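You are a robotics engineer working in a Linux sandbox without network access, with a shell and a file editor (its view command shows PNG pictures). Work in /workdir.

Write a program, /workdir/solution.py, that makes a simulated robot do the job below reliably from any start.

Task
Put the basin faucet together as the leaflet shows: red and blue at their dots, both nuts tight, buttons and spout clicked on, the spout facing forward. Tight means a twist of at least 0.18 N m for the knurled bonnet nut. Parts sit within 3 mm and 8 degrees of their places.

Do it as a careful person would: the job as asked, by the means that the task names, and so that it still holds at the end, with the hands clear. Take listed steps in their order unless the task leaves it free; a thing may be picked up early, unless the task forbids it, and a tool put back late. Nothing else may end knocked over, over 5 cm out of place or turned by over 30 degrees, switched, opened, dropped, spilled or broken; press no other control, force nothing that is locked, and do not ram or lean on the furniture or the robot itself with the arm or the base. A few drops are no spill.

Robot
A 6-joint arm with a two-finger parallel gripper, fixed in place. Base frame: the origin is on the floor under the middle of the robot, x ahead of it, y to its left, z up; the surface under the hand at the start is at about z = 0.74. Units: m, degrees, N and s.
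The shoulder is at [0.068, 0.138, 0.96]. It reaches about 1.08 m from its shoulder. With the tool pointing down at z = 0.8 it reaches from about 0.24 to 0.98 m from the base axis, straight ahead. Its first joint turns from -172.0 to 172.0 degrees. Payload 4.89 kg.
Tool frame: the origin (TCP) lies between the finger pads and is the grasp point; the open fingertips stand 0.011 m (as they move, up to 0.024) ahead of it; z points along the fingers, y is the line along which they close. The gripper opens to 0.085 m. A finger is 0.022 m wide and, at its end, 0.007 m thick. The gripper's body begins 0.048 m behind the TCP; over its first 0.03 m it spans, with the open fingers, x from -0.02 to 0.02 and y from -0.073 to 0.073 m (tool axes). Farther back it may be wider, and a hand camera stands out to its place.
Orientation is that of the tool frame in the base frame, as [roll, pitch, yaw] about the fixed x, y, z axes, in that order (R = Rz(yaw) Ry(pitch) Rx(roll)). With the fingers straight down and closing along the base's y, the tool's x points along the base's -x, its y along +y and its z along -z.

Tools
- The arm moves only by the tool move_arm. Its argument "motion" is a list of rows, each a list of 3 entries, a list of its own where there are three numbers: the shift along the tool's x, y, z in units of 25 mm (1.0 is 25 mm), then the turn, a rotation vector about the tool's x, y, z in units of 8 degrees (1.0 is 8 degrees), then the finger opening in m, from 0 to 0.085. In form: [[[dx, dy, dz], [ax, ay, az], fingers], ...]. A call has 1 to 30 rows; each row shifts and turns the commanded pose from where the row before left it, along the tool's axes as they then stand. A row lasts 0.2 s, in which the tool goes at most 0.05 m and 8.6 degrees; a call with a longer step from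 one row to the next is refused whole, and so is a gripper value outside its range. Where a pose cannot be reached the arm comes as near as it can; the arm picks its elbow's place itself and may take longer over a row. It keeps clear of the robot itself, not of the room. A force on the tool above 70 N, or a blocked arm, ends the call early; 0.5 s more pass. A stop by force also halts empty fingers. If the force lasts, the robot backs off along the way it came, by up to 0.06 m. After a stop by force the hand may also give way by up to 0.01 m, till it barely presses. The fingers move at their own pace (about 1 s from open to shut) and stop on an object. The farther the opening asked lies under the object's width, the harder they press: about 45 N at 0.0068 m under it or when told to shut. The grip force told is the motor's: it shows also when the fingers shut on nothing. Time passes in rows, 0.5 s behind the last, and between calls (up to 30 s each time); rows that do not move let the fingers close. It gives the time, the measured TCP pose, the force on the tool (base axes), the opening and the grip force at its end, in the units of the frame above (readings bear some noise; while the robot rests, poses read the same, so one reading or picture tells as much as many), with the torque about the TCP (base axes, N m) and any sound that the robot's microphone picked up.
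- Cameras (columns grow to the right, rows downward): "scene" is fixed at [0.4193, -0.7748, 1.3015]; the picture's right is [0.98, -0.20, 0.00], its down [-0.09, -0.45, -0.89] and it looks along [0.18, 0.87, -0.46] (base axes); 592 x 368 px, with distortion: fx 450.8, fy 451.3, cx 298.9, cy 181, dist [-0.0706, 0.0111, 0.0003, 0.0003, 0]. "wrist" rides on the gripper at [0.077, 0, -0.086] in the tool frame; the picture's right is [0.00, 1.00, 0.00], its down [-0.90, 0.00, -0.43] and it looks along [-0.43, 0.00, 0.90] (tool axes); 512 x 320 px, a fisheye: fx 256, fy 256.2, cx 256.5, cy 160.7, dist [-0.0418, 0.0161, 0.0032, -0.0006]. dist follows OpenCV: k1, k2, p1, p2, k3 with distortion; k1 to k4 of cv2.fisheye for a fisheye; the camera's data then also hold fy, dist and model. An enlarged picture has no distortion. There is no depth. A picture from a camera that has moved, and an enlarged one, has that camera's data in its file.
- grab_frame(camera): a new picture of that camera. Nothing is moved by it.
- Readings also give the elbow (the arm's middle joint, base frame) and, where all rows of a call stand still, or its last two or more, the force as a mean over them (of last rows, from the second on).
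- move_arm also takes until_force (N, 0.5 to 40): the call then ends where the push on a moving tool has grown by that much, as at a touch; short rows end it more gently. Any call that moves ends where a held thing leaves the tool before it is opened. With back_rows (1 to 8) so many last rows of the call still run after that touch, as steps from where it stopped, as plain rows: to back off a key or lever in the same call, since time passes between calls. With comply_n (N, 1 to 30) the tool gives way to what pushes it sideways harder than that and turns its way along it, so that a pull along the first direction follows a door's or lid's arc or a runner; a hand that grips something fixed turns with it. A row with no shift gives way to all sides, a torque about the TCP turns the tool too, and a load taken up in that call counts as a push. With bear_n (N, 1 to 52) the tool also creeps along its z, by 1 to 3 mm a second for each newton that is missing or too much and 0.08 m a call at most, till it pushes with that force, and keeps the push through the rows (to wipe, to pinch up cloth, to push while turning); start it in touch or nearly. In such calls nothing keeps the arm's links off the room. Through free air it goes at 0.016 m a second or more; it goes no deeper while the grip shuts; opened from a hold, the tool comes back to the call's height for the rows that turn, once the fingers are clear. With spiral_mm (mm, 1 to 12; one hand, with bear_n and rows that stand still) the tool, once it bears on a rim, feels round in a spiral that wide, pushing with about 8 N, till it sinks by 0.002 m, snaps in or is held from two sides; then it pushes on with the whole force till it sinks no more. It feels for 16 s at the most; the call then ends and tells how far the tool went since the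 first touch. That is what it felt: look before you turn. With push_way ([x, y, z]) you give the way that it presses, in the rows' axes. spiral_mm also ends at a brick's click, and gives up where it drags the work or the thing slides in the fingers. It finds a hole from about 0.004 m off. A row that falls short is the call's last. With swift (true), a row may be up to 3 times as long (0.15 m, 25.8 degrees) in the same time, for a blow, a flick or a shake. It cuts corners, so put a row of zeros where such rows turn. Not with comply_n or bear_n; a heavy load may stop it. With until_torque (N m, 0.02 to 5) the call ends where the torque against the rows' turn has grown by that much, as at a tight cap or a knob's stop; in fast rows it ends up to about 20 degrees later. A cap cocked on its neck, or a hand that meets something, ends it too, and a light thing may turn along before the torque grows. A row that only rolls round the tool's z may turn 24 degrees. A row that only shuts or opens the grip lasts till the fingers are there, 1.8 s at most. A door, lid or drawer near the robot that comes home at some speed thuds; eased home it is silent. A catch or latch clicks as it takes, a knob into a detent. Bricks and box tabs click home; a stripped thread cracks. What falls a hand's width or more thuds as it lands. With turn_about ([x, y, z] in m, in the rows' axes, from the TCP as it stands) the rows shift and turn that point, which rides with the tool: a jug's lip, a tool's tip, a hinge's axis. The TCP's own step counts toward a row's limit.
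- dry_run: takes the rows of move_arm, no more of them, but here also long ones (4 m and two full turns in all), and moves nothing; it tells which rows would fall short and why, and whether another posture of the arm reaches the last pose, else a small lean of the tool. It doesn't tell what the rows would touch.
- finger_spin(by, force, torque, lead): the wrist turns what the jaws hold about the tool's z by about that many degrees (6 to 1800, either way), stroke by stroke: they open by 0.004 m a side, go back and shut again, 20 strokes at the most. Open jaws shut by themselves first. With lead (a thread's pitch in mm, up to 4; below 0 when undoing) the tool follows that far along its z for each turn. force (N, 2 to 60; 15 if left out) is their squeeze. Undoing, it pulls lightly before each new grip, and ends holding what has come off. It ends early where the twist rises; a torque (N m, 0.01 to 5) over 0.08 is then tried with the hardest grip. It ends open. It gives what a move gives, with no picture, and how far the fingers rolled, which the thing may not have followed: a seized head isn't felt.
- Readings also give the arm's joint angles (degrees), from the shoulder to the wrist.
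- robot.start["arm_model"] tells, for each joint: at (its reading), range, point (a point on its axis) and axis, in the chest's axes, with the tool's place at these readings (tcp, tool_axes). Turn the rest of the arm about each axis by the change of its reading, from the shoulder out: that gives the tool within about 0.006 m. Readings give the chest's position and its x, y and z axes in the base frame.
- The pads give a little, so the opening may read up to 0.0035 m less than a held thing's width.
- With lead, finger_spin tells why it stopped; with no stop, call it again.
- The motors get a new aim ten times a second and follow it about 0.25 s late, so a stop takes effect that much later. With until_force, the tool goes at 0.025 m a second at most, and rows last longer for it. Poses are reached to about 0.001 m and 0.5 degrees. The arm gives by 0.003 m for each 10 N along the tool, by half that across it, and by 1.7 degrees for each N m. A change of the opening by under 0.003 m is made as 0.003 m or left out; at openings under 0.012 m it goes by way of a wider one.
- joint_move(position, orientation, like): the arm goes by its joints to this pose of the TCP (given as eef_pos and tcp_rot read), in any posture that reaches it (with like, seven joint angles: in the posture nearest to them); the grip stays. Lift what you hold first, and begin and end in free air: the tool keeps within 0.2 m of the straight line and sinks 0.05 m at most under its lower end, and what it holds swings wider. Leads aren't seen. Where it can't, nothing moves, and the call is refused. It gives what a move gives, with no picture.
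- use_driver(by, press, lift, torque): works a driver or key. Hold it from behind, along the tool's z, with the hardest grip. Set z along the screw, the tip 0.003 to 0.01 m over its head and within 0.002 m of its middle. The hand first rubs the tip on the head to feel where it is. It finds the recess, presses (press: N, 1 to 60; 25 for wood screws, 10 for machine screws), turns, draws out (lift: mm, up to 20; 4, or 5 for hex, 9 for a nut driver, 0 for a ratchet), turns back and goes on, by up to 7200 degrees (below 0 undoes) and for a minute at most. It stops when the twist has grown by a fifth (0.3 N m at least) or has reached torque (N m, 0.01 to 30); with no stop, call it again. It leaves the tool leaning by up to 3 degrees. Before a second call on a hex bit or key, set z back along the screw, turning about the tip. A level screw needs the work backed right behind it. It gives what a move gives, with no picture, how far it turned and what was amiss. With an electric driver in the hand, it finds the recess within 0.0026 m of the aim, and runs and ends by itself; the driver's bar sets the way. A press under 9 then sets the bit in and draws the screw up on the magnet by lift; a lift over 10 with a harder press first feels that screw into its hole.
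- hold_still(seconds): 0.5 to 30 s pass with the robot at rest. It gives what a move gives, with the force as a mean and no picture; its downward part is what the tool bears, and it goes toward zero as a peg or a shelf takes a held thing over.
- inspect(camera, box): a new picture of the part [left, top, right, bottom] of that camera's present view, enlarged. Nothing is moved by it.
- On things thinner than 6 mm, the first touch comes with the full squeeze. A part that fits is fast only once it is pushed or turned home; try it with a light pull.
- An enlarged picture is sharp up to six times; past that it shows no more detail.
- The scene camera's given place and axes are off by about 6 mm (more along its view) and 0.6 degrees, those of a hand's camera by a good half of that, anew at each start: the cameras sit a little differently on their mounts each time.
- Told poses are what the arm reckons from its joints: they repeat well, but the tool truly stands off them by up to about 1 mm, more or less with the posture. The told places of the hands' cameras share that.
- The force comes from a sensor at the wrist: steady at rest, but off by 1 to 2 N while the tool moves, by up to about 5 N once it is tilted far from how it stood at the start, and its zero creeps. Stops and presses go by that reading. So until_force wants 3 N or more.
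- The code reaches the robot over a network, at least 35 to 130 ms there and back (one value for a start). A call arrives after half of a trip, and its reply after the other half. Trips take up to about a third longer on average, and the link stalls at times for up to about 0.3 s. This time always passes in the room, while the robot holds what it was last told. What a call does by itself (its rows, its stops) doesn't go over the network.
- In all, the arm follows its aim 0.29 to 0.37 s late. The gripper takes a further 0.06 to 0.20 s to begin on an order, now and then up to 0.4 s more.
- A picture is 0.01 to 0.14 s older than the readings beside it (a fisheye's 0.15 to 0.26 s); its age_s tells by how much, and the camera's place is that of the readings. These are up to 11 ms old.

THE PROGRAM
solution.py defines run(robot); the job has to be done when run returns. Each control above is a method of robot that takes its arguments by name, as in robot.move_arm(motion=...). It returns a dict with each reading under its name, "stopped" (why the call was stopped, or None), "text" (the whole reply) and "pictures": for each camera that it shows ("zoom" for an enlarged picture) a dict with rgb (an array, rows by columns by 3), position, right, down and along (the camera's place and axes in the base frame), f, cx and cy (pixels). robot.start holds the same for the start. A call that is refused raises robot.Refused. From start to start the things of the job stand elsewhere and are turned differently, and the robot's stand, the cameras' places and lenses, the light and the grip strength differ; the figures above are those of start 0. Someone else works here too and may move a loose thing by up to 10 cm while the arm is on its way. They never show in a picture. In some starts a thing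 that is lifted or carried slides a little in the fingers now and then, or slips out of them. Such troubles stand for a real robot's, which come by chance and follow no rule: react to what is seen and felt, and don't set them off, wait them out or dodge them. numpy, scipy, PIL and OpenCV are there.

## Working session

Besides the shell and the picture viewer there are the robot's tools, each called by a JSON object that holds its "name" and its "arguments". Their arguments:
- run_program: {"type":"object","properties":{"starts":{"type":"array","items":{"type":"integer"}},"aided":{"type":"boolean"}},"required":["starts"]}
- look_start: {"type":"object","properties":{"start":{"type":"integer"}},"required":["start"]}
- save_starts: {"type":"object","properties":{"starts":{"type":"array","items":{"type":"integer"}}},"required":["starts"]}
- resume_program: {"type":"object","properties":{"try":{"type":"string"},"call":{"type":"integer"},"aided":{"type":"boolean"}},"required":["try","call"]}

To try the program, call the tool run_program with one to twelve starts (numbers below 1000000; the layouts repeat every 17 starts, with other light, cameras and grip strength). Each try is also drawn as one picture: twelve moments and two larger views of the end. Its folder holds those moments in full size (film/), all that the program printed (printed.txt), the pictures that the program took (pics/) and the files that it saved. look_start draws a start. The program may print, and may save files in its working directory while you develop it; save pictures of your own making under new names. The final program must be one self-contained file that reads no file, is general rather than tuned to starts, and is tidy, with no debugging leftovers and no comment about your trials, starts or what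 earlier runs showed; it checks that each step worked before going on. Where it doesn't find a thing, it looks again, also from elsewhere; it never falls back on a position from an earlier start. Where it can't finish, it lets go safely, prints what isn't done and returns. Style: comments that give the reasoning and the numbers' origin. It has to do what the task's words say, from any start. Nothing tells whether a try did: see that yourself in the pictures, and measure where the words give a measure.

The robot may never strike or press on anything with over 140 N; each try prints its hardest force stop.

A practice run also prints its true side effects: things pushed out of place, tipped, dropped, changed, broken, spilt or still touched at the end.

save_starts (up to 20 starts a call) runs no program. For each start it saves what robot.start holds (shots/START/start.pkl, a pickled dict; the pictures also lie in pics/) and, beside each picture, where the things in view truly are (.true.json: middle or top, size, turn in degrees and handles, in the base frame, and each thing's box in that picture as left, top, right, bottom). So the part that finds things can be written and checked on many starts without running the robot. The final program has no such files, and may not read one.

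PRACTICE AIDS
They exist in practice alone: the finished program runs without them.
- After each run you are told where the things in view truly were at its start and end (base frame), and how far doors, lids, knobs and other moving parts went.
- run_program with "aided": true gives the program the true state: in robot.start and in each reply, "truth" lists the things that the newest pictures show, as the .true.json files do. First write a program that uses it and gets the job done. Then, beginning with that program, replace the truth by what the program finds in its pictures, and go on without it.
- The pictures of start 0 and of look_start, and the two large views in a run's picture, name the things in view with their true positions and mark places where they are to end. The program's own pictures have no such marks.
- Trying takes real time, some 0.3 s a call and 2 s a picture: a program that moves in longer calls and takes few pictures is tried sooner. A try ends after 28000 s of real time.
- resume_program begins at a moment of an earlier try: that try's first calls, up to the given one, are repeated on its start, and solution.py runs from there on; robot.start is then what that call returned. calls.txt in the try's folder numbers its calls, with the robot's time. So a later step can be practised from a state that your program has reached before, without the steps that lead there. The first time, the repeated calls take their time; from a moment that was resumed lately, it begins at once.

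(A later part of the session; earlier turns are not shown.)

```bash
cd /workdir; cat src/h_hands.py
```

```text
# ------------------------------------------------------------ handling parts

# pose is the tool's in the part's frame; opening is the fingers' on their way to it.
Grip = namedtuple("Grip", "pose width opening cost working")
APPROACH = 0.05  # the hand comes to a grip, and leaves it, along the fingers for so far


def openings(width):
    """The fingers pass 9 mm from a part; where that is too wide, 4 mm."""
    return [(round(width + 0.018, 3), 0), (round(width + 0.008, 3), 0.4)]


def from_above(fingertips, width, step, openings):
    """Grips along a part's axis, all round it in steps of so many degrees."""
    return [Grip(shift((fingertips + fingertip(width)) * Z) @ tool_attitude(spin), width, opening, cost, True)
            for opening, cost in openings for spin in range(0, 360, step)]


def working_grips(part):
    hold = part.holds[0]
    return from_above(part.fingertips, hold.width, hold.step, openings(hold.width))


def other_grips(part, places):
    """Grips from any side in which the hand comes from above, and clears the table, at all these places."""
    grips = []
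    offsets = np.array(list(itertools.product((0, -6, 6), (3, 5, 8, 12, 16)))) * MM
    for hold in part.holds:
        way = hold.end - hold.start
        line = hold.start + spaced(0, 1, MM / np.linalg.norm(way))[:, None] * way
        closed, tip = gripper(round(hold.width, 3)), fingertip(hold.width)
        # A point of the hold's line comes to lie on the pad: so far aside, and so far from the fingertips.
        on_pad = np.tile(np.c_[offsets[:, 0], 0 * offsets[:, 0], tip - offsets[:, 1]], (5, 1))
        on_line = np.repeat(line[(spaced(0, len(line), len(line) / 4.5)).astype(int)], len(offsets), axis=0)
        for spin, pitch in itertools.product(range(0, 360, hold.step), np.arange(-180, 180, 7.5)):
            axes = axes_along(unit(way)) @ tool_attitude(spin, pitch)[:3, :3]
            tilts = np.array([angle(place[:3, :3] @ axes[:, 2], -Z) for place in places])
            slants = np.array([abs(place[2, :3] @ axes[:, 1]) for place in places])
            if tilts.max() > 62 or slants.max() > 0.55:
                continue
            origins = on_line - on_pad @ axes.T
            local = (line - origins[:, None]) @ axes
            # Contact counts in full where it lies 4 mm or more inside the pad's edges.
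            inside = np.minimum(0.011 - abs(local[..., 0]), 0.015 - abs(tip - 0.015 - local[..., 2]))
            contact = np.clip(inside / (4 * MM), 0, 1).sum(1)
            fingers = origins[:, None] + closed.corners[:FINGER_CORNERS] @ axes.T
            lowest = np.min([carry(place, fingers)[..., 2].min(1) for place in places], 0) - TABLE
            lever = np.linalg.norm(on_line - part.middle, axis=1)
            costs = 6 / (contact + 0.1) + 8 * lever + ((tilts / 55) ** 2).sum() + 2 * slants.sum()
            costs[(lowest < np.maximum(1.2 * MM, 0.012 * slants.max())) | (contact < 3)] = np.inf
            # Part of a long hold may be hemmed in, so each 12 mm of it offers its best grip.
            for stretch in np.array_split(np.arange(len(costs)), max(1, len(line) // 12)):
                for index in sorted(stretch, key=costs.item)[:4]:
                    place = pose(axes, origins[index])
                    # A pad's edge that rides up on a bend by as little as 1 mm tips the part by some degrees.
                    near = np.vstack([part.skin[::5], part.skin[abs(part.skin - on_line[index]).max(1) < 0.018]])
                    if costs[index] < np.inf and Body(closed, place).distance(near).min() > -0.3 * MM:
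                        grips += [Grip(place, hold.width, opening, costs[index] + cost, False)
                                  for opening, cost in openings(hold.width)]
                        break
    return sorted(grips, key=lambda grip: grip.cost)


def access(room, tool, grip):
    """What it costs to come to a grip or to leave it: the less room, the more; inf if there is none."""
    if room.kinematics.solve(tool) is None:
        return np.inf
    cost = 0
    for place, width in ((tool, round(grip.width, 3)), (tool, grip.opening),
                         (tool @ shift(-APPROACH / 2 * Z), grip.opening), (tool @ shift(-APPROACH * Z), grip.opening),
                         (shift(APPROACH * Z) @ tool, round(grip.width, 3))):
        clearance = room.clearance(place, width)
        if clearance < 2 * MM:
            return np.inf
        cost += 0.5 * (1 - clearance / room.AMPLE) ** 4
    return cost


def likeness(tool, other):
    """1 for two poses in which the fingers stand alike, fading over 20 mm or 20 degrees."""
    apart = abs(inverse(tool) @ other) - np.eye(4)
    return np.exp(-((apart / [0.5, 0.5, 0.5, 0.02]) ** 2).sum())


Plan = namedtuple("Plan", "cost grip goal")


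class Hands:
    """Takes parts up, sees how they lie in the fingers, and puts them down."""

    def __init__(self, arm, world, scout):
        self.arm, self.world, self.scout = arm, world, scout
        self.grip = None  # the last one taken
        self.taken = self.lifted = None  # the tool's poses at that grip and after the lift from it
        self.failed = []  # the tool's poses at grips that came to nothing

    def plan(self, name, grips, goals, finally_at=None):
        """The best way to take a part and to bring it to one of the goals (pose and cost), or None.

        With finally_at, the wrist must be able to turn the part on from the goal to that pose.
        """
        body, room, solve = self.world.things[name], self.world.room(name), self.arm.kinematics.solve
        best = Plan(np.inf, None, None)
        for grip in grips:
            if grip.cost >= best.cost:
                break
            tool = body.pose @ grip.pose
            cost = grip.cost + access(room, tool, grip) + sum(likeness(tool, failed) for failed in self.failed)
            if cost >= best.cost:
                continue
            roll = solve(tool)[0][5]
            cost += abs(roll - self.arm.angles()[5]) / 900
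            rolls = {index: posture[0][5] for index, (goal, _) in enumerate(goals)
                     if (posture := solve(goal @ grip.pose))}
            if finally_at is not None:
                last = solve(finally_at @ grip.pose)
                rolls = {index: there for index, there in rolls.items() if last and abs(last[0][5] - there) < 180}
            reachable = [(cost + goals[index][1] + abs(there - roll) / 900, index) for index, there in rolls.items()]
            for so_far, index in sorted(reachable)[:8]:
                goal = goals[index][0]
                if so_far < best.cost and (total := so_far + access(room, goal @ grip.pose, grip)) < best.cost:
                    best = Plan(total, grip, goal)
        return best if best.grip else None

    def close_on(self, name, grip):
        """Go to a part, check that it is still there, and close the fingers on it."""
        arm, world = self.arm, self.world
        body = world.things[name]
        tool = body.pose @ grip.pose
        self.grip, arm.opening = grip, grip.opening
        self.failed.append(tool)
        travel(arm, world.room(), tool @ shift(-APPROACH * Z))
        view = self.scout.view(body.middle(), 2 * body.shape.radius + 0.02)
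        score, seen = best_fit([view], [body], world.others(name), freedom((3, 3, 0), (0, 0, 0)), 3 * MM)
        if score < 0.8 * LIKELY or np.linalg.norm(seen.middle() - body.middle()) > 4 * MM:
            raise Setback("it is no longer where it was seen")
        if arm.feel(tool, 7) or np.linalg.norm((arm.tool - tool)[:3, 3]) > 3 * MM:
            raise Setback("the fingers met something on their way")
        # 7 mm under a rigid part's width gives the full squeeze; the soft seal gives way by as much.
        arm.grip(max(grip.width - 7 * MM, 0))
        if body.shape is not SEAL and not -4 * MM < arm.width - grip.width < 1 * MM:
            raise Setback("the fingers did not close on it")
        # The fingers centre the part between them; the other ways it lies as the tool came to stand.
        arm.held = body.at(shift((inverse(arm.tool) @ tool)[:3, 3] * [1, 0, 1]) @ inverse(grip.pose))
        self.taken, self.lifted = tool, shift(APPROACH * Z) @ tool
        del world.things[name], self.failed[-1]

    def lift(self, plumb):
        """Raise the held part; unless plumb, at the slant that best frees it from what it leans on."""
        arm, room, way = self.arm, self.world.room(), Z
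        if not plumb:
            ways = [Z] + [unit(Z + slant * out) for slant in (0.4, 1) for out in circle(1, 1)]
            width = round(arm.width, 3)

            def freeness(way):
                tools = [shift(way * far) @ arm.tool for far in np.linspace(0.01, APPROACH, 5)]
                return 0.02 * way[2] + sum(min(room.distance(arm.held.at(tool @ arm.held.pose)),
                                               room.clearance(tool, width), 8 * MM) for tool in tools)
            way = max(ways, key=freeness)
        self.lifted = shift(APPROACH * way) @ arm.aim
        if arm.feel(self.lifted, 14):
            raise Setback("it is caught on something")

    def check_held(self):
        """See how the part lies in the fingers: it may have slid or swung between the pads."""
        arm, others, axes = self.arm, self.world.others(), self.arm.tool[:3, :3]
        shape = squeezed_seal(arm.held.pose[1, :3]) if arm.held.shape is SEAL else arm.held.shape
        body = Body(shape, self.held_pose())
        if shape is SPOUT:  # from so near, a picture of all of it would be too coarse
            views = [self.scout.view(carry(body.pose, end), 0.075) for end in SPOUT_ENDS]
        else:
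            views = [self.scout.view(body.middle(), 2 * shape.radius + 0.025)]
        play = freedom((0.3, 0.2, 0.3), (0.3, 0, 0.3) if not self.grip.working else (0, 0, 0), axes)
        score, seen = best_fit(views, [body], others, play, 2 * MM)
        # Its weight can only slide it down between the pads, and swing the lopsided spout about them.
        pads, closing = carry(arm.tool, (fingertip(arm.width) - 6 * MM) * Z), axes[:, 1]
        sinking = unit(closing[2] * closing - Z)
        swings = (0, -7, 7, -16, 16) if shape is SPOUT else (0,)
        # A slide along the line of sight can't be told from one picture; it will be felt.
        slides = (0, 3, 6, 10) if angle(sinking, pads - views[0].eye) > 20 else (0,)
        free = np.column_stack([play, np.r_[sinking, 0, 0, 0] * max(slides) / 3 * MM,
                                np.r_[np.cross(closing, body.middle() - pads), closing] * np.radians(max(swings) / 3)])
        guesses = [body.at(shift(slid * MM * sinking) @ about(pads, turn(closing, swung)) @ body.pose)
                   for slid in slides for swung in swings]
        moved_score, moved = best_fit(views, guesses, others, free, 3 * MM)
        if max(score, moved_score) < 0.8 * FAINT:
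            raise Setback("it can't be made out in the fingers")
        # One picture misjudges depth by 2 mm and tilt by 4 degrees, so only more than that is believed.
        change = untwist(inverse(seen.pose) @ moved.pose)
        if moved_score > max(score + 0.07, LIKELY) and (np.linalg.norm(moved.middle() - seen.middle()) > 2 * MM
                                                        or np.linalg.norm(change[3:]) > np.radians(4)):
            seen = moved
        arm.held = arm.held.at(inverse(arm.tool) @ seen.pose)

    def held_pose(self):
        return self.arm.tool @ self.arm.held.pose

    def over(self, goal, height):
        """The tool's pose that has the held part so high over a goal."""
        return shift(height * Z) @ goal @ inverse(self.arm.held.pose)

    def hover(self, goal, height):
        """Carry the held part to so high over a goal, and set it right there by a look."""
        travel(self.arm, self.world.room(), self.over(goal, height))
        self.check_held()
        self.arm.move(straight(self.arm.aim, self.over(goal, height), 0.01))

    def let_go(self, name, place=None):
        """Open and withdraw. place is where the part comes to lie, if not just as it was last seen in the fingers."""
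        arm = self.arm
        self.world.things[name], arm.held = arm.held.at(self.held_pose() if place is None else place), None
        arm.grip(self.grip.opening)
        self.withdraw()

    def touch(self, place, grip):
        """Bring the empty fingertips down on top of the part at this place, as the grip tells."""
        self.grip, tool = grip, place @ grip.pose
        travel(self.arm, self.world.room(), shift(APPROACH * Z) @ tool)
        self.arm.grip(grip.opening)
        if not self.arm.feel(shift(-4 * MM * Z) @ tool, 5, 2 * MM):
            raise Setback("the fingertips do not feel it")

    def withdraw(self):
        self.arm.feel(self.arm.aim @ shift(-APPROACH * Z), 12)

    def clear(self, name):
        """After a setback, get the hand empty and clear; a part that is still in it goes back the way it came."""
        arm = self.arm
        if arm.held:
            arm.unload()
            arm.feel(shift(APPROACH * Z) @ arm.aim, 14)
            try:
                travel(arm, self.world.room(), self.lifted)
            except Setback:
                if not arm.held:
                    raise
                # With no way back, it is set down on what lies below.
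                arm.feel(shift(-(height_of(arm.fingertips()) - 2) * MM * Z) @ arm.aim, 4, 2 * MM)
                return self.let_go(name)
            arm.feel(self.taken, 4, 2 * MM)
            self.let_go(name, self.taken @ inverse(self.grip.pose))
        elif arm.opening < WIDE_OPEN:
            arm.unload()
            arm.grip(max(arm.width, self.grip.opening))
            self.withdraw()

    def set_aside(self, name):
        """Move a part that is too far, hemmed in or the wrong way up to a free spot, and right it."""
        body = self.world.things[name]
        part, spot = body.shape, self.world.free_spot(name, body.middle())
        if part is SPOUT:
            on_side = [turn(X, 90), turn(X, -90)]
        else:
            on_side = [lying(part)[0] @ spin for spin in yaws(360, 30)]
        # The hand tilts by 60 degrees at most, so what is upside down is first laid on its side. Tilted
        # fingertips may reach past a small part; it then has to be let go a little over the table.
        choices = [on_side] if part in (SPOUT, ROD) else [[np.eye(4)]] + [on_side] * (not upright(body))
        for attitudes, floor in itertools.product(choices, (TABLE, TABLE + 4 * MM, TABLE + 8 * MM)):
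            plans = []
            for attitude in attitudes:
                place = resting(part, attitude, spot, floor).pose
                goals = [(about(spot, yaw) @ place, 0) for yaw in yaws(360, 30)]
                plans.append(self.plan(name, other_grips(part, [body.pose, place]), goals))
            if plan := min(filter(None, plans), key=lambda plan: plan.cost, default=None):
                self.close_on(name, plan.grip)
                self.lift(plumb=False)
                self.hover(plan.goal, 0.025)
                self.arm.feel(self.over(plan.goal, -APPROACH), 4, 2 * MM)
                return self.let_go(name, resting(part, pose(plan.goal[:3, :3]), spot).pose)
        self.drag_clear(name)

    def drag_clear(self, name):
        """Draw a hemmed-in part out into the open, with the shut fingertips bearing lightly on its top."""
        arm, room, body = self.arm, self.world.room(name), self.world.things[name]
        skin = body.skin()
        top = skin[skin[:, 2] > skin[:, 2].max() - MM].mean(0)
        way = max(circle(1, 0.3), key=lambda way: sum(room.distance(body.at(shift(far * MM * way) @ body.pose))
                                                      for far in (5, 10, 20, 40)))
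        # The fingertips are 22 mm wide, so they still bear on the top when they keep 8 mm off to the open side.
        grips = [Grip(inverse(body.pose) @ shift(top + aside * MM * way + fingertip(0) * Z) @ tool_attitude(yaw),
                      0, 0, aside / 20, False) for aside in (0, 4, 8) for yaw in range(0, 360, 15)]
        plan = self.plan(name, grips, [(shift(0.04 * way) @ body.pose, 0)])
        if not plan:
            raise Setback("there is no way to take hold of it")
        self.touch(body.pose, plan.grip)
        arm.bear(5, straight(arm.aim, shift(0.04 * way) @ arm.aim, 2 * MM))
        self.world.things[name] = body.at(plan.goal)
        self.withdraw()
```

```bash
cd /workdir; cat src/g_scout.py src/f_world.py
```

```text
def travel(arm, room, target):
    """Rise, swing round the first joint over the things on the way, and come down to the target."""
    kinematics, width = arm.kinematics, round(max(arm.opening, arm.width), 3)
    posture = kinematics.solve(target, 0)
    if posture is None:
        raise Setback("a place is out of reach")
    # Turning as the joints would keeps the wrist off its stops, whichever way round that is.
    first, last = np.clip(arm.angles(), *(kinematics.ranges + [1, -1]).T), posture[0]
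    ends = np.array([kinematics.polar(arm.aim[:3, 3]), kinematics.polar(target[:3, 3])])

    def swing(ends, share):
        return (shift(kinematics.point(*(ends[0] + share * (ends[1] - ends[0]))))
                @ kinematics.attitude(first + share * (last - first)))

    shares = np.linspace(0, 1, 15)
    direct = np.array([swing(ends, share) for share in shares])
    corners = np.vstack([gripper(width).corners] + ([carry(arm.held.pose, arm.held.shape.corners)] if arm.held else []))
    level = room.top_near(direct[:, :3, 3]) + 0.025 - (direct[:, 2, :3] @ corners.T).min()
    for higher, inward in sorted(itertools.product((0, 0.05, 0.1, 0.18), (0, 0.03, 0.07, 0.12, 0.2)), key=sum):
        # The arm is freest in the middle of its reach.
        aloft = ends + np.clip(MID_REACH - ends[:, :1], -inward, inward) * X
        way = functools.partial(swing, np.maximum(aloft, [0, -np.inf, level + higher]))
        if all(room.clearance(way(share), width, spare=0) > 0.012 for share in shares):
            step = 0.025 if arm.held else 0.04
            # The arm lags and cuts corners, so it rests for a row at each.
            return arm.move([*straight(arm.aim, way(0), step), way(0), *paced(way, step), way(1),
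                             *straight(way(1), target, 0.025)])
    raise Setback("no clear way for the arm")


# ------------------------------------------------------------ looking about

class Scout:
    """Takes the camera round and keeps the world's picture of the things up to date."""

    def __init__(self, arm, world):
        self.arm, self.world, self.lens = arm, world, None

    def view(self, point=None, size=None):
        return View(self.arm.picture(point, size), self.lens, self.arm.tool, round(self.arm.width, 3))

    def survey(self, radius, lean, bearings):
        """Wide views from an arc 0.33 m over the table, which is above all that stands on it."""
        arm, shots = self.arm, []
        arm.opening = WIDE_OPEN
        for bearing in bearings:
            # On the far left the arm has to keep farther out.
            tools = [shift(arm.kinematics.point(radius + more, bearing, TABLE + 0.33)) @ tool_attitude(bearing, lean)
                     for more in (0, 0.04, 0.08, 0.12)]
            with contextlib.suppress(Setback):  # the views overlap, so one may be missed
                travel(arm, self.world.room(), next(filter(arm.kinematics.solve, tools), tools[0]))
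                shots.append((arm.picture(), arm.tool))
        if not shots:
            raise Setback("the camera can't be brought over the table")
        self.lens = self.lens or Lens(table_colour([picture for picture, _ in shots]))
        return [View(picture, self.lens, tool, WIDE_OPEN) for picture, tool in shots]

    def survey_far(self):
        """The back of the table, from those places of an outer arc that lie over it."""
        kinematics, table = self.arm.kinematics, self.world.table
        bearings = kinematics.polar(self.world.things["base"].middle())[1] + np.arange(54, -55, -18)
        return self.survey(0.72, -12, [bearing for bearing in bearings
                                       if table.at(table.top, kinematics.point(0.72, bearing, TABLE))])

    def look_round(self, point, size, count, hidden_by=()):
        """Close-ups of a point from directions as different as the arm and the room allow."""
        arm, room = self.arm, self.world.room()
        arm.opening, options = WIDE_OPEN, []
        for yaw, lean in itertools.product(range(0, 360, 15), range(-20, 61, 10)):
            attitude = tool_attitude(yaw, lean)
            # The hand stays above the standing spout, the tallest of the things that may not be known yet.
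            for distance in (0.3, 0.36):
                tool = shift(point - carry(attitude @ arm.camera, distance * Z)) @ attitude
                if carry(tool, gripper(WIDE_OPEN).corners)[:, 2].min() > TABLE + 0.145:
                    if room.clearance(tool, WIDE_OPEN) > 0.025:
                        options.append((tool, (tool @ arm.camera)[:3, 2], arm.kinematics.solve(tool)[0][5]))
                    break
        # What stands within 0.02 m of the point is its seat, which hides a part only partly.
        options = [o for o in options
                   if first_hit(hidden_by, point - 0.3 * o[1], o[1][None], 4 * MM)[0] > 0.28] or options
        # Views 45 degrees apart place a point well enough; past that, the least turning of the wrist decides.
        roll = arm.angles()[5]
        chosen = sorted(options, key=lambda o: angle(o[1], -Z) + 0.1 * abs(o[2] - roll))[:1]
        while len(chosen) < min(count, len(options)):
            chosen.append(max(options, key=lambda o: min(45 if count < 4 else 90, *(angle(o[1], c[1]) for c in chosen))
                              - 0.05 * abs(o[2] - roll)))
        views = []
        for tool, _, _ in sorted(chosen, key=lambda o: o[2] * np.sign(-roll)):
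            with contextlib.suppress(Setback):  # the other views will do
                travel(arm, room, tool)
                views.append(self.view(point, size))
        if not views:
            raise Setback("the camera can't be brought there")
        return views

    def find_base(self):
        """Find the base and, on it, how the camera sits on the hand. Returns the wide views taken."""
        # The scene camera is set up to look at the work, so the search starts where its axis meets the table.
        scene = camera_pose(self.arm.robot.start["pictures"]["scene"])
        focus = scene[:3, 3] + scene[:3, 2] * (TABLE - scene[2, 3]) / scene[2, 2]
        bearing, views = self.arm.kinematics.polar(focus)[1], []
        for radius, offsets in ((0.48, np.arange(-54, 55, 18)), (0.6, np.arange(63, -64, -18))):
            views += self.survey(radius, 0, bearing + offsets)
            table = Table(views, focus)
            score, base = base_guess(views, table)
            if score < LIKELY:
                continue
            table.mark_clutter(base, [base])
            self.world.table, self.world.things["base"] = table, base
            close = self.look_round(base.middle(), 0.28, 7)
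            base = calibrate(close + best_views(views, base.middle()), base)
            if quality(close, base, []) > LIKELY:
                self.world.things["base"] = base
                return views
        raise Setback("the faucet's base is not to be seen")

    def open_up(self):
        """Find the base, map the table and take stock of the kit."""
        world = self.world
        views = self.find_base()
        views += self.survey_far()
        world.table = Table(views, world.things["base"].middle())
        self.search(views, "rest")
        world.table.mark_clutter(world.things["base"], world.others())
        # The spout is hard to see against the leaflet and is the worst obstacle, so it gets more views.
        world.last_seen["spout"] = world.things.get("rest", world.things["base"]).middle()
        views += self.look_round(world.last_seen["spout"], 0.4, 5)
        doubtful = self.search_all(views, KIT)
        for name in doubtful:
            with contextlib.suppress(Setback):  # it is sought again when its turn comes
                self.locate(name)

    def search_all(self, views, names, radius=np.inf):
        """Seek these things and return those that remain in doubt.

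        One piece of chrome is easily taken for another. So the clear finds come
        first: they explain patches that the others might be drawn to.
        """
        for least in (SURE, FAINT):
            missing = [name for name in names if name not in self.world.things]
            scores = {name: self.search(views, name, least, radius)
                      for name in missing if name != "spout" or least < SURE}
        return [name for name, score in scores.items() if score < (SURE if name == "spout" else LIKELY)]

    def search(self, views, name, least=FAINT, radius=np.inf):
        """Seek a thing on what the others leave unexplained, and note it if its quality is the least asked.

        One that has been seen before may have fallen; it is sought within radius of where it was.
        """
        world, table = self.world, self.world.table
        others, part, rest = world.others(), KIT.get(name), world.things.get("rest")
        if name == "rest":
            score, body = find_rest(views, table, others)
        elif part is SPOUT:
            score, body = find_spout(views, table, world.last_seen[name], others)
        else:
            fallen = name in world.last_seen
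            reach = np.linalg.norm((table.grid - world.kinematics.shoulder)[..., :2], axis=-1)
            away = np.linalg.norm((table.grid - world.last_seen.get(name, table.grid))[..., :2], axis=-1)
            free = table.top & (reach < 1.15) & (away < radius) & ~footprint(others, table.grid, 0.002)
            spots = patches(views, table.grid + min(1.5 * part.middle[2], 0.04) * Z, part.mark, part.size, free, 4)
            if fallen:  # it lies lower then, and its chrome may mirror anything
                paint = GREY | WOOD | BRASS | BLACK if part.mark == GREY else part.mark
                low = patches(views, table.grid + part.size / 3 * Z, paint, part.size, free, 4)
                spots += [spot for spot in low if all(np.linalg.norm((spot - other)[:2]) > 0.01 for other in spots)]
            score, body = find_part(views, part, spots, others, fallen)
            if part is ROD and rest:
                in_holder = refit(views, [Body(ROD, rest.pose @ shift(np.r_[HOLDER, 12] * MM))], others)
                score, body = best_of([(score, body), in_holder])
        if score > least:
            world.things[name] = body
        return score

    def confirm(self, name):
        """Look closely at a part where it is thought to be, and place it exactly. Tells whether it is there."""
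        world = self.world
        body, others = world.things[name], world.others(name)
        part, middle = body.shape, body.middle()
        if part is SPOUT:
            views = self.look_round(middle, 0.24, 6)
            # Its two ends look so much alike that even a good fit may have them swapped.
            found = best_of([best_fit(views, [body], others, ANY_WAY, 6 * MM),
                             find_spout(views, world.table, middle, others)])
        else:
            views = self.look_round(middle, 2 * part.radius + 0.04, 2, others)
            found = refit(views, spun(body), others, 4 * MM)
            if found[0] < SURE or not upright(found[1]) or ends_swapped(views, found[1], others):
                views += self.look_round(middle, 2 * part.radius + 0.04, 4, others)
                body = best_of([refit(views, [found[1]], others), find_part(views, part, [middle], others, True)])[1]
                found = refit(views, spun(flipped(body) if ends_swapped(views, body, others) else body), others)
        if found[0] > LIKELY:
            world.things[name] = found[1]
        return found[0] > LIKELY

    def locate(self, name):
        """Make sure where a part is: first where it was, then round about there, then all over the table."""
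        world = self.world
        if name in world.things:
            world.last_seen[name] = world.things[name].middle()
            if self.confirm(name):
                return
        base = world.things["base"].middle()
        last_seen = world.last_seen.setdefault(name, base)
        for attempt in range(3):
            world.things.pop(name, None)
            if attempt == 1:
                bearing = self.arm.kinematics.polar(base)[1]
                views = self.survey(0.48, 0, bearing + np.arange(-54, 55, 18)) + self.survey_far()
            else:
                views = self.look_round(np.r_[last_seen[:2], TABLE + 0.02], 0.36, 5)
            self.search_all(views, [*self.forget_moved(views), name], np.inf if attempt == 1 else 0.2)
            if name in world.things and self.confirm(name):
                return
        world.things.pop(name, None)
        raise Setback("it is nowhere to be seen")

    def forget_moved(self, views):
        """Drop the loose things that these views no longer show at their places, and return their names."""
        world, moved = self.world, []
        for name, body in world.things.items():
            near = best_views(views, body.middle())
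            if name != "base" and name not in world.mounted and len(near) > 2:
                moved += [name] * bool(refit(near, [body], world.others(name))[0] < FAINT)
        world.last_seen.update((name, world.things.pop(name).middle()) for name in moved)
        return moved


# ------------------------------------------------- what stands where

class Table:
    """A map of the work surface: where it is bare, and how high the clutter behind it may stand."""

    def __init__(self, views, centre):
        self.grid = square(np.r_[centre[:2], TABLE], 0.85)
        seen = np.any([view.paint_at(self.grid) & GREEN for view in views], 0)
        self.bare = cv2.morphologyEx(np.uint8(seen), cv2.MORPH_OPEN, disc(0.02)) > 0
        wide = cv2.findNonZero(cv2.morphologyEx(np.uint8(self.bare), cv2.MORPH_OPEN, disc(0.06)))
        if wide is None:
            raise Setback("no table in sight")
        self.top = cv2.fillConvexPoly(np.uint8(self.bare * 0), cv2.convexHull(wide), 1) > 0
        self.rise = np.zeros(self.bare.shape)

    def at(self, layer, points):
        cells = ((points - self.grid[0, 0])[..., :2] / CELL + 0.5).astype(int).clip(0, len(layer) - 1)
        return layer[cells[..., 1], cells[..., 0]]

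    def mark_clutter(self, base, known):
        """What is neither bare, nor known, nor as small as a part is the leaflet, a box or the wall."""
        strange = np.uint8(~self.bare & ~footprint(known, self.grid, 0.025))
        clutter = cv2.morphologyEx(strange, cv2.MORPH_OPEN, disc(0.07))
        self.top &= cv2.dilate(clutter, disc(0.02)) == 0
        # The leaflet leans back at some 55 degrees and is 0.27 m high, like the tallest of the rest.
        back = base.pose[:3, 1]
        behind = (clutter > 0) & ((self.grid - base.middle()) @ back > 0)
        depth = np.cumprod([self.at(behind, self.grid - way * back) for way in np.arange(0, 0.17, CELL)], 0).sum(0)
        self.rise = np.minimum(depth * CELL * np.tan(np.radians(62)), 0.3)

    def gap(self, points):
        """How high the points stand over the table and the clutter."""
        return points[..., 2] - TABLE - self.at(self.rise, points)


class Room:
    """The things that the arm has to keep clear of, as a cloud of points over the table's map."""

    AMPLE = 0.03  # more room than this isn't told apart

    def __init__(self, kinematics, table, bodies):
        self.kinematics, self.table = kinematics, table
        self.points = np.vstack([body.skin() for body in bodies] + [[0, 0, 0]])
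        self.tree = cKDTree(self.points, balanced_tree=False)

    def gap(self, points):
        return (self.table.gap(points) if self.table else points[..., 2] - TABLE).min()

    def distance(self, body):
        """From a body to the nearest thing."""
        local = carry(inverse(body.pose), self.points)
        low, high = body.shape.corners.min(0) - self.AMPLE, body.shape.corners.max(0) + self.AMPLE
        near = local[((local > low) & (local < high)).all(1)]
        return body.shape.distance(near).min(initial=self.AMPLE)

    def clearance(self, tool, width, spare=4):
        """The least room round hand and forearm at a pose; below 0 where they touch or don't reach."""
        posture = self.kinematics.solve(tool, spare)
        hand = Body(gripper(width), tool)
        corners = carry(tool, hand.shape.corners)
        # The fingers alone may come close to the table.
        if posture is None or self.gap(corners[:FINGER_CORNERS]) < 0.5 * MM:
            return -1
        # Forearm and wrist are under 0.055 m in radius.
        links = min(self.tree.query(posture[1], distance_upper_bound=0.1)[0].min(), self.gap(posture[1])) - 0.055
        least = min(links, self.gap(corners[FINGER_CORNERS:]))
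        return least if least < 0 else min(least, self.distance(hand))

    def top_near(self, places):
        """The height of the tallest thing within 0.14 m of these places, to allow for one that was moved."""
        apart = cKDTree(places[:, :2]).query(self.points[:, :2], distance_upper_bound=0.14)[0]
        return self.points[np.isfinite(apart), 2].max(initial=TABLE)


class World:
    """The things by name, as last seen. Parts that are in the hand or lost have no entry."""

    def __init__(self, kinematics):
        self.kinematics, self.table, self.things, self.mounted = kinematics, None, {}, set()
        self.last_seen = {}  # where to begin the search for a lost part

    def others(self, *names):
        return [body for name, body in self.things.items() if name not in names]

    def room(self, *without):
        return Room(self.kinematics, self.table, self.others(*without))

    def free_spot(self, name, near):
        """A place for a part with bare table all round, well within reach and not far from near."""
        table = self.table
        free = table.top & ~footprint(self.others(name), table.grid, 0.01)
        space = cv2.distanceTransform(np.uint8(free), cv2.DIST_L2, 5) * CELL
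        reach = np.linalg.norm((table.grid - self.kinematics.shoulder)[..., :2], axis=-1)
        away = np.linalg.norm(table.grid - near, axis=-1)
        score = np.minimum(space, 0.12) - np.maximum(abs(reach - MID_REACH) - 0.12, 0) - 0.04 * away
        return table.grid[np.unravel_index(score.argmax(), score.shape)]
```

```bash
cd /workdir; cat src/d_search.py
```

```text
# ------------------------------------------------------------ finding things

CELL = 4 * MM  # the maps of the table have cells this wide


def square(centre, reach, step=CELL):
    """A level grid of points round a centre, as rows by columns by 3."""
    ticks = np.arange(-round(reach / step), round(reach / step) + 1) * step
    return centre + np.stack(np.meshgrid(ticks, ticks, [0]), -1)[:, :, 0]


def disc(diameter):
    cells = int(diameter / CELL) | 1
    return cv2.getStructuringElement(cv2.MORPH_ELLIPSE, (cells, cells))


def paint_share(views, points, paint):
    """For each point, the share of the views that show this paint there."""
    seen = np.array([view.paint_at(points) for view in views])
    return np.float32((seen & paint > 0).sum(0) / ((seen > 0).sum(0) + 0.5))


def footprint(bodies, grid, margin):
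    """Which cells of a grid lie under the bodies, or within margin of that."""
    mask = np.zeros(grid.shape[:2], np.uint8)
    for body in bodies:
        for solid in body.shape.corners.reshape(-1, 8, 3):
            cells = (carry(body.pose, solid) - grid[0, 0])[:, :2] / CELL
            cv2.fillConvexPoly(mask, cv2.convexHull(np.int32(cells.round())), 1)
    return cv2.dilate(mask, disc(2 * margin)) > 0


def peaks(score, grid, apart, count):
    """The best points of a map that lie so far apart, down to a quarter of the very best."""
    score, found = score.copy(), []
    least = max(score.max() / 4, 0.02)
    while len(found) < count and score.max() > least:
        found.append(grid[np.unravel_index(score.argmax(), score.shape)])
        score[np.linalg.norm(grid - found[-1], axis=-1) < apart] = 0
    return found


def patches(views, grid, paint, size, allowed, count):
    """Where patches of a paint, about size across, lie on the grid's level."""
    share = paint_share(views, grid, paint) * allowed
    inner, outer = (cv2.GaussianBlur(share, (0, 0), factor * size / CELL) for factor in (0.3, 1))
    return peaks((inner - outer) * allowed, grid, 0.8 * size, count)


def best_views(views, point, count=5):
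    """The views that show a point, those that show it largest first."""
    showing = [view for view in views if view.paint_at(point)]
    return sorted(showing, key=lambda view: np.linalg.norm(point - view.eye) / view.f)[:count]


def best_shift(views, body, others, shifts):
    """The body at the shift where the colours fit best, and how well they do."""
    scores = paint_match(views, body, others, shifts)
    # The top is flat where colour can't tell, so take the middle of it.
    top = shifts[scores > 0.99 * scores.max()].mean(0)
    return scores.max(), body.at(shift(top) @ body.pose)


def resting(shape, attitude, point, floor=TABLE):
    """The shape in that attitude with its middle over a point and its lowest spot on the floor."""
    middle, lowest = carry(attitude, shape.middle), carry(attitude, shape.skin)[:, 2].min()
    return Body(shape, shift([point[0] - middle[0], point[1] - middle[1], floor - lowest]) @ attitude)


def search(views, shape, spots, attitudes, reach, others):
    """Try the attitudes at each spot and up to reach from it; the results, best first."""
    shifts = square(np.zeros(3), reach, max(reach / 10, 1.5 * MM)).reshape(-1, 3)
    found = [best_shift(best_views(views, spot), resting(shape, attitude, spot), others, shifts)
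             for spot in spots for attitude in attitudes]
    return sorted(found, key=lambda result: -result[0])


def yaws(span, step):
    return [turn(Z, degrees) for degrees in np.arange(0, span, step)]


def quality(views, body, others):
    """How well the pictures bear a body out, by colours and edges together; 0 to 1.

    A pose that lies deeper in the table than a fit can err counts for less.
    """
    sunk = TABLE - body.skin()[::5, 2].min()
    likeness = np.sqrt(paint_match(views, body, others)[0] * edge_match(views, body, others))
    return likeness * np.interp(sunk / body.shape.grain, (1, 10), (1, 0))


# A thing that is where the model has it scores 0.5 to 0.9, and look-alikes stay under 0.5. Wide
# views show small parts poorly, so there even a faint likeness is worth a closer look.
FAINT, LIKELY, SURE = 0.31, 0.45, 0.6


def best_of(results):
    """The best among pairs of a quality and a body."""
    return max(results, key=lambda result: result[0], default=(0, None))


def best_fit(views, guesses, others, free, reach):
    """Fit each guess; the quality and the body of the best."""
    fitted = [fit(views, guess, others, free, reach) for guess in guesses]
    return best_of((quality(views, body, others), body) for body in fitted)


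def upright(body):
    return body.pose[2, 2] > np.cos(np.radians(12))


def refit(views, guesses, others, reach=3 * MM):
    """Like best_fit for guesses of one attitude; what rests on the table is kept so unless it clearly leans."""
    if abs(guesses[0].skin()[:, 2].min() - TABLE) > 0.3 * MM:
        return best_fit(views, guesses, others, ANY_WAY, reach)
    level = best_fit(views, guesses, others, ON_TABLE, reach)
    if upright(level[1]) and not FAINT < level[0] < SURE:
        return level
    leaning = best_fit(views, [level[1]], others, ANY_WAY, reach)
    return leaning if leaning[0] > level[0] + 0.12 else level


def lying(part):
    """A part's attitudes on its side. A thin end dips to the table; the cartridge also balances on its body."""
    dips = (-3.9,) if part is ROD else (0, 10.5) if part in CARTRIDGE.values() else (0,)
    return [turn(Y, 90 + dip) for dip in dips]


def find_part(views, part, spots, others, fallen):
    """The quality and the body of the best fit of a small part at any of the spots."""
    groups = [] if part is ROD else [yaws(part.period or 1, 15)]
    if fallen:
        groups += [[yaw @ attitude @ turn(Z, 45) for yaw in yaws(360, 20)] for attitude in lying(part)]
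        groups += [[turn(X, 180)]] * (part in TELLTALES)
    found = []
    for spot, attitudes in itertools.product(spots, groups):
        near = best_views(views, spot)
        guesses = search(near, part, [spot], attitudes, max(0.012, 0.8 * part.radius * fallen), others)
        if guesses[0][0] > 0.25:
            # Colour tells little about the turn of a square stem, so the edges have to choose among several.
            score, body = refit(near, [body for _, body in guesses[:3:2] + guesses[1::3][:2]], others)
            # Two things can't be in one place: such a find is the part's twin, or a shadow on something.
            shared = max((other.distance(body.skin()[::5]) < 0.5 * MM).mean() for other in others)
            found.append((score * np.interp(shared, (0.1, 0.5), (1, 0.3)), body))
    return best_of(found)


def spun(body):
    return [body.at(body.pose @ yaw) for yaw in yaws(body.shape.period or 1, 15)]


def flipped(body):
    return body.at(body.pose @ about(body.shape.middle, turn(X, 180)))


def ends_swapped(views, body, others):
    """Whether the pictures have a part's telltale hole at the other end than the body has."""
    def evidence(twin):
        rim = Body(TELLTALES[body.shape], twin.pose)
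        # Along the axis a hole that goes through shows from either end, so only slanting views count.
        slanting = [view for view in views if 20 < angle(view.eye - rim.middle(), rim.middle() - twin.middle()) < 70]
        level = freedom((5, 5, 0), (0, 0, 0), twin.pose[:3, :3])
        # A rim that is there scores over 0.7, mere reflections under 0.4; an unseen end ranks between.
        return max((edge_match([view], fit([view], rim, others, level, 1.5 * MM), others) for view in slanting),
                   default=0.55)
    return body.shape in TELLTALES and evidence(flipped(body)) > evidence(body)


def find_rest(views, table, others):
    spots = patches(views, table.grid + 0.012 * Z, WOOD, 0.08, table.top & ~footprint(others, table.grid, 0.01), 2)
    guesses = search(views, REST, spots, yaws(360, 15), 0.06, others)
    return best_fit(views, [body for _, body in guesses[:3]], others, ON_TABLE, 0.01)


def base_guess(views, table):
    """The base, from two patches of brass on wood that lie as far apart as its sockets."""
    wood = cv2.blur(paint_share(views, table.grid + 0.02 * Z, WOOD), (25, 25)) > 0.1
    spots = patches(views, table.grid + 0.045 * Z, BRASS, 0.026, table.top & wood, 12)
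    return best_of(result for left, right in itertools.permutations(spots, 2)
                   if abs(np.linalg.norm(right - left) - (SOCKETS[1][0] - SOCKETS[0][0]) * MM) < 0.02
                   for result in search(views, BASE, [(left + right) / 2],
                                        [turn(Z, heading(right - left) + more) for more in (-3, 0, 3)], 0.012, []))


def calibrate(views, base):
    """Fit the base together with the camera's mounting, which is off by about 3 mm and 0.3 degrees."""
    # The colours tell how far each view sees the base aside: what turns with the hand is the camera's share.
    slopes, asides = [], []
    for view in views:
        across = view.pose[:3, :2].T
        seen = best_shift([view], base, [], square(np.zeros(3), 0.015, MM).reshape(-1, 3)[:, :2] @ across)[1]
        slopes.append(np.c_[across[:, :2], -np.eye(2)])
        asides.append(across @ (seen.middle() - base.middle()))
    own, mount = np.linalg.lstsq(np.vstack(slopes), np.concatenate(asides), rcond=None)[0].reshape(2, 2)
    base, views[0].lens.mount = base.at(shift([*own, 0]) @ base.pose), views[0].lens.mount @ shift([*mount, 0])
    for reach in (5 * MM, 3 * MM, 1.5 * MM):
        base = fit(views, base, [], ON_TABLE, reach, freedom((3, 3, 3), (0.4, 0.4, 0.4)))
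    return base


def grey_streaks(views, points, others):
    """For each point of a lattice, the share of the views that show a narrow grey streak there."""
    grey, seen = np.zeros((2, *points.shape[:3]), np.float32)
    for view in views:
        # Grey areas much wider than the tube are the leaflet, the plate or a cover; they tell nothing.
        size = int(0.034 * view.f / np.linalg.norm(points.mean((0, 1, 2)) - view.eye)) | 1
        dull = np.float32((view.paint & GREY > 0) | (view.paint == 0))
        kernel = cv2.getStructuringElement(cv2.MORPH_ELLIPSE, (size + 8, size + 8))
        telling = (cv2.dilate(np.uint8(cv2.blur(dull, (size, size)) > 0.85), kernel) == 0) & (view.paint > 0)
        # The streak lies on the tube's upper side, some 5 mm over its axis.
        pixels = np.float32(view.pixels(points + 5 * MM * Z)).reshape(-1, points.shape[2], 2)
        for total, layer in ((grey, dull * telling), (seen, np.float32(telling))):
            layer = cv2.GaussianBlur(layer, (0, 0), size / 10)
            total += cv2.remap(layer, pixels, None, cv2.INTER_LINEAR).reshape(total.shape)
    volume = grey / np.maximum(seen, 3)
    for body in others:
        near = np.linalg.norm(points - body.middle(), axis=-1) < body.shape.radius
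        volume[near] *= body.distance(points[near]) > 5 * MM
    return volume


def spout_guesses(views, table, centre, others, count):
    """Poses of the spout, which may lie any way up, in which its tube runs through grey streaks."""
    points = square(np.r_[centre[:2], TABLE], 0.22) + np.arange(0, 0.14, CELL)[:, None, None, None] * Z
    # A streak that under a third of the views show counts against a pose; the table does so firmly.
    volume = grey_streaks(views, points, others) * table.at(table.top, points) - 0.3
    volume[:2] = -1
    stretches = [(s.frame, spaced(-s.half[2], s.half[2], 0.012)) for s in SPOUT.solids if s.half[2] > 3 * MM]
    axis = np.vstack([carry(frame, along[:, None] * Z) for frame, along in stretches] + [[0, 0, 0], [0.098, 0, 0.044]])
    ways = np.vstack([0 * along[:, None] + frame[:3, 2] for frame, along in stretches] + [-Z, -Z])

    def score(rotations, places):
        cells = ((axis - SPAN) @ rotations.swapaxes(-1, -2) + places[..., None, :] - points[0, 0, 0]) / CELL
        column, row, level = np.moveaxis(np.clip(cells + 0.5, 0, np.array(volume.shape[::-1]) - 1).astype(int), -1, 0)
        # Upright stretches mirror the table and tell nothing; the two end faces show when they face up.
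        rise = rotations[..., 2, :] @ ways.T
        weights = np.c_[1.05 - rise[:, :-2] ** 2, 2 * np.maximum(rise[:, -2:], 0)]
        afloat = np.maximum(level.min(-1) * CELL - 0.025, 0)
        return (weights * volume[level, row, column]).sum(-1) - 200 * afloat

    # Try many turns about the likeliest points, then let the best of them climb.
    spots = peaks(volume + 0.3, points, 0.012, 60)
    if not spots:
        return []
    random = np.random.default_rng(0)
    turns = Rotation.random(6000, random).as_matrix()
    rotations = np.vstack([turns[np.argsort(-score(turns, spot))[:10]] for spot in spots])
    places = np.repeat(spots, 10, axis=0)
    scores = score(rotations, places)
    for size in np.geomspace(1, 0.15, 200):
        nudges = random.normal(0, size, (len(places), 6))
        tried = Rotation.from_rotvec(0.15 * nudges[:, :3]).as_matrix() @ rotations, places + 5 * MM * nudges[:, 3:]
        new = score(*tried)
        better = new > scores
        rotations[better], places[better], scores[better] = tried[0][better], tried[1][better], new[better]
    guesses = []
    for index in np.argsort(-scores):
        place = pose(rotations[index], places[index]) @ shift(-SPAN)
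        if len(guesses) < count and all(abs(carry(place, axis) - carry(g.pose, axis)).max() > 0.012 for g in guesses):
            guesses.append(Body(SPOUT, place))
    return guesses


def find_spout(views, table, centre, others):
    """The quality and the body of the best fit of the spout near a point."""
    found = best_fit(views, spout_guesses(views, table, centre, others, 10), others, ANY_WAY, 6 * MM)
    if found[1] is None:
        return found
    # Of a standing spout only the level run shows as a streak, so try every way to hang the rest from that.
    guesses = []
    for flip, swing in itertools.product((0, 180), range(0, 360, 10)):
        guess = found[1].at(found[1].pose @ about(SPAN, turn(Z, flip) @ turn(X, swing)))
        skin = guess.skin()[::7]
        # It has to rest on the table or on another thing, within what a guess may be off by.
        if abs(min(skin[:, 2].min() - TABLE, *(2 * body.distance(skin).min() for body in others))) < 0.02:
            guesses.append(fit(views, guess, others, ANY_WAY, 12 * MM))
    return best_fit(views, [found[1], *guesses], others, ANY_WAY, 4 * MM)
```

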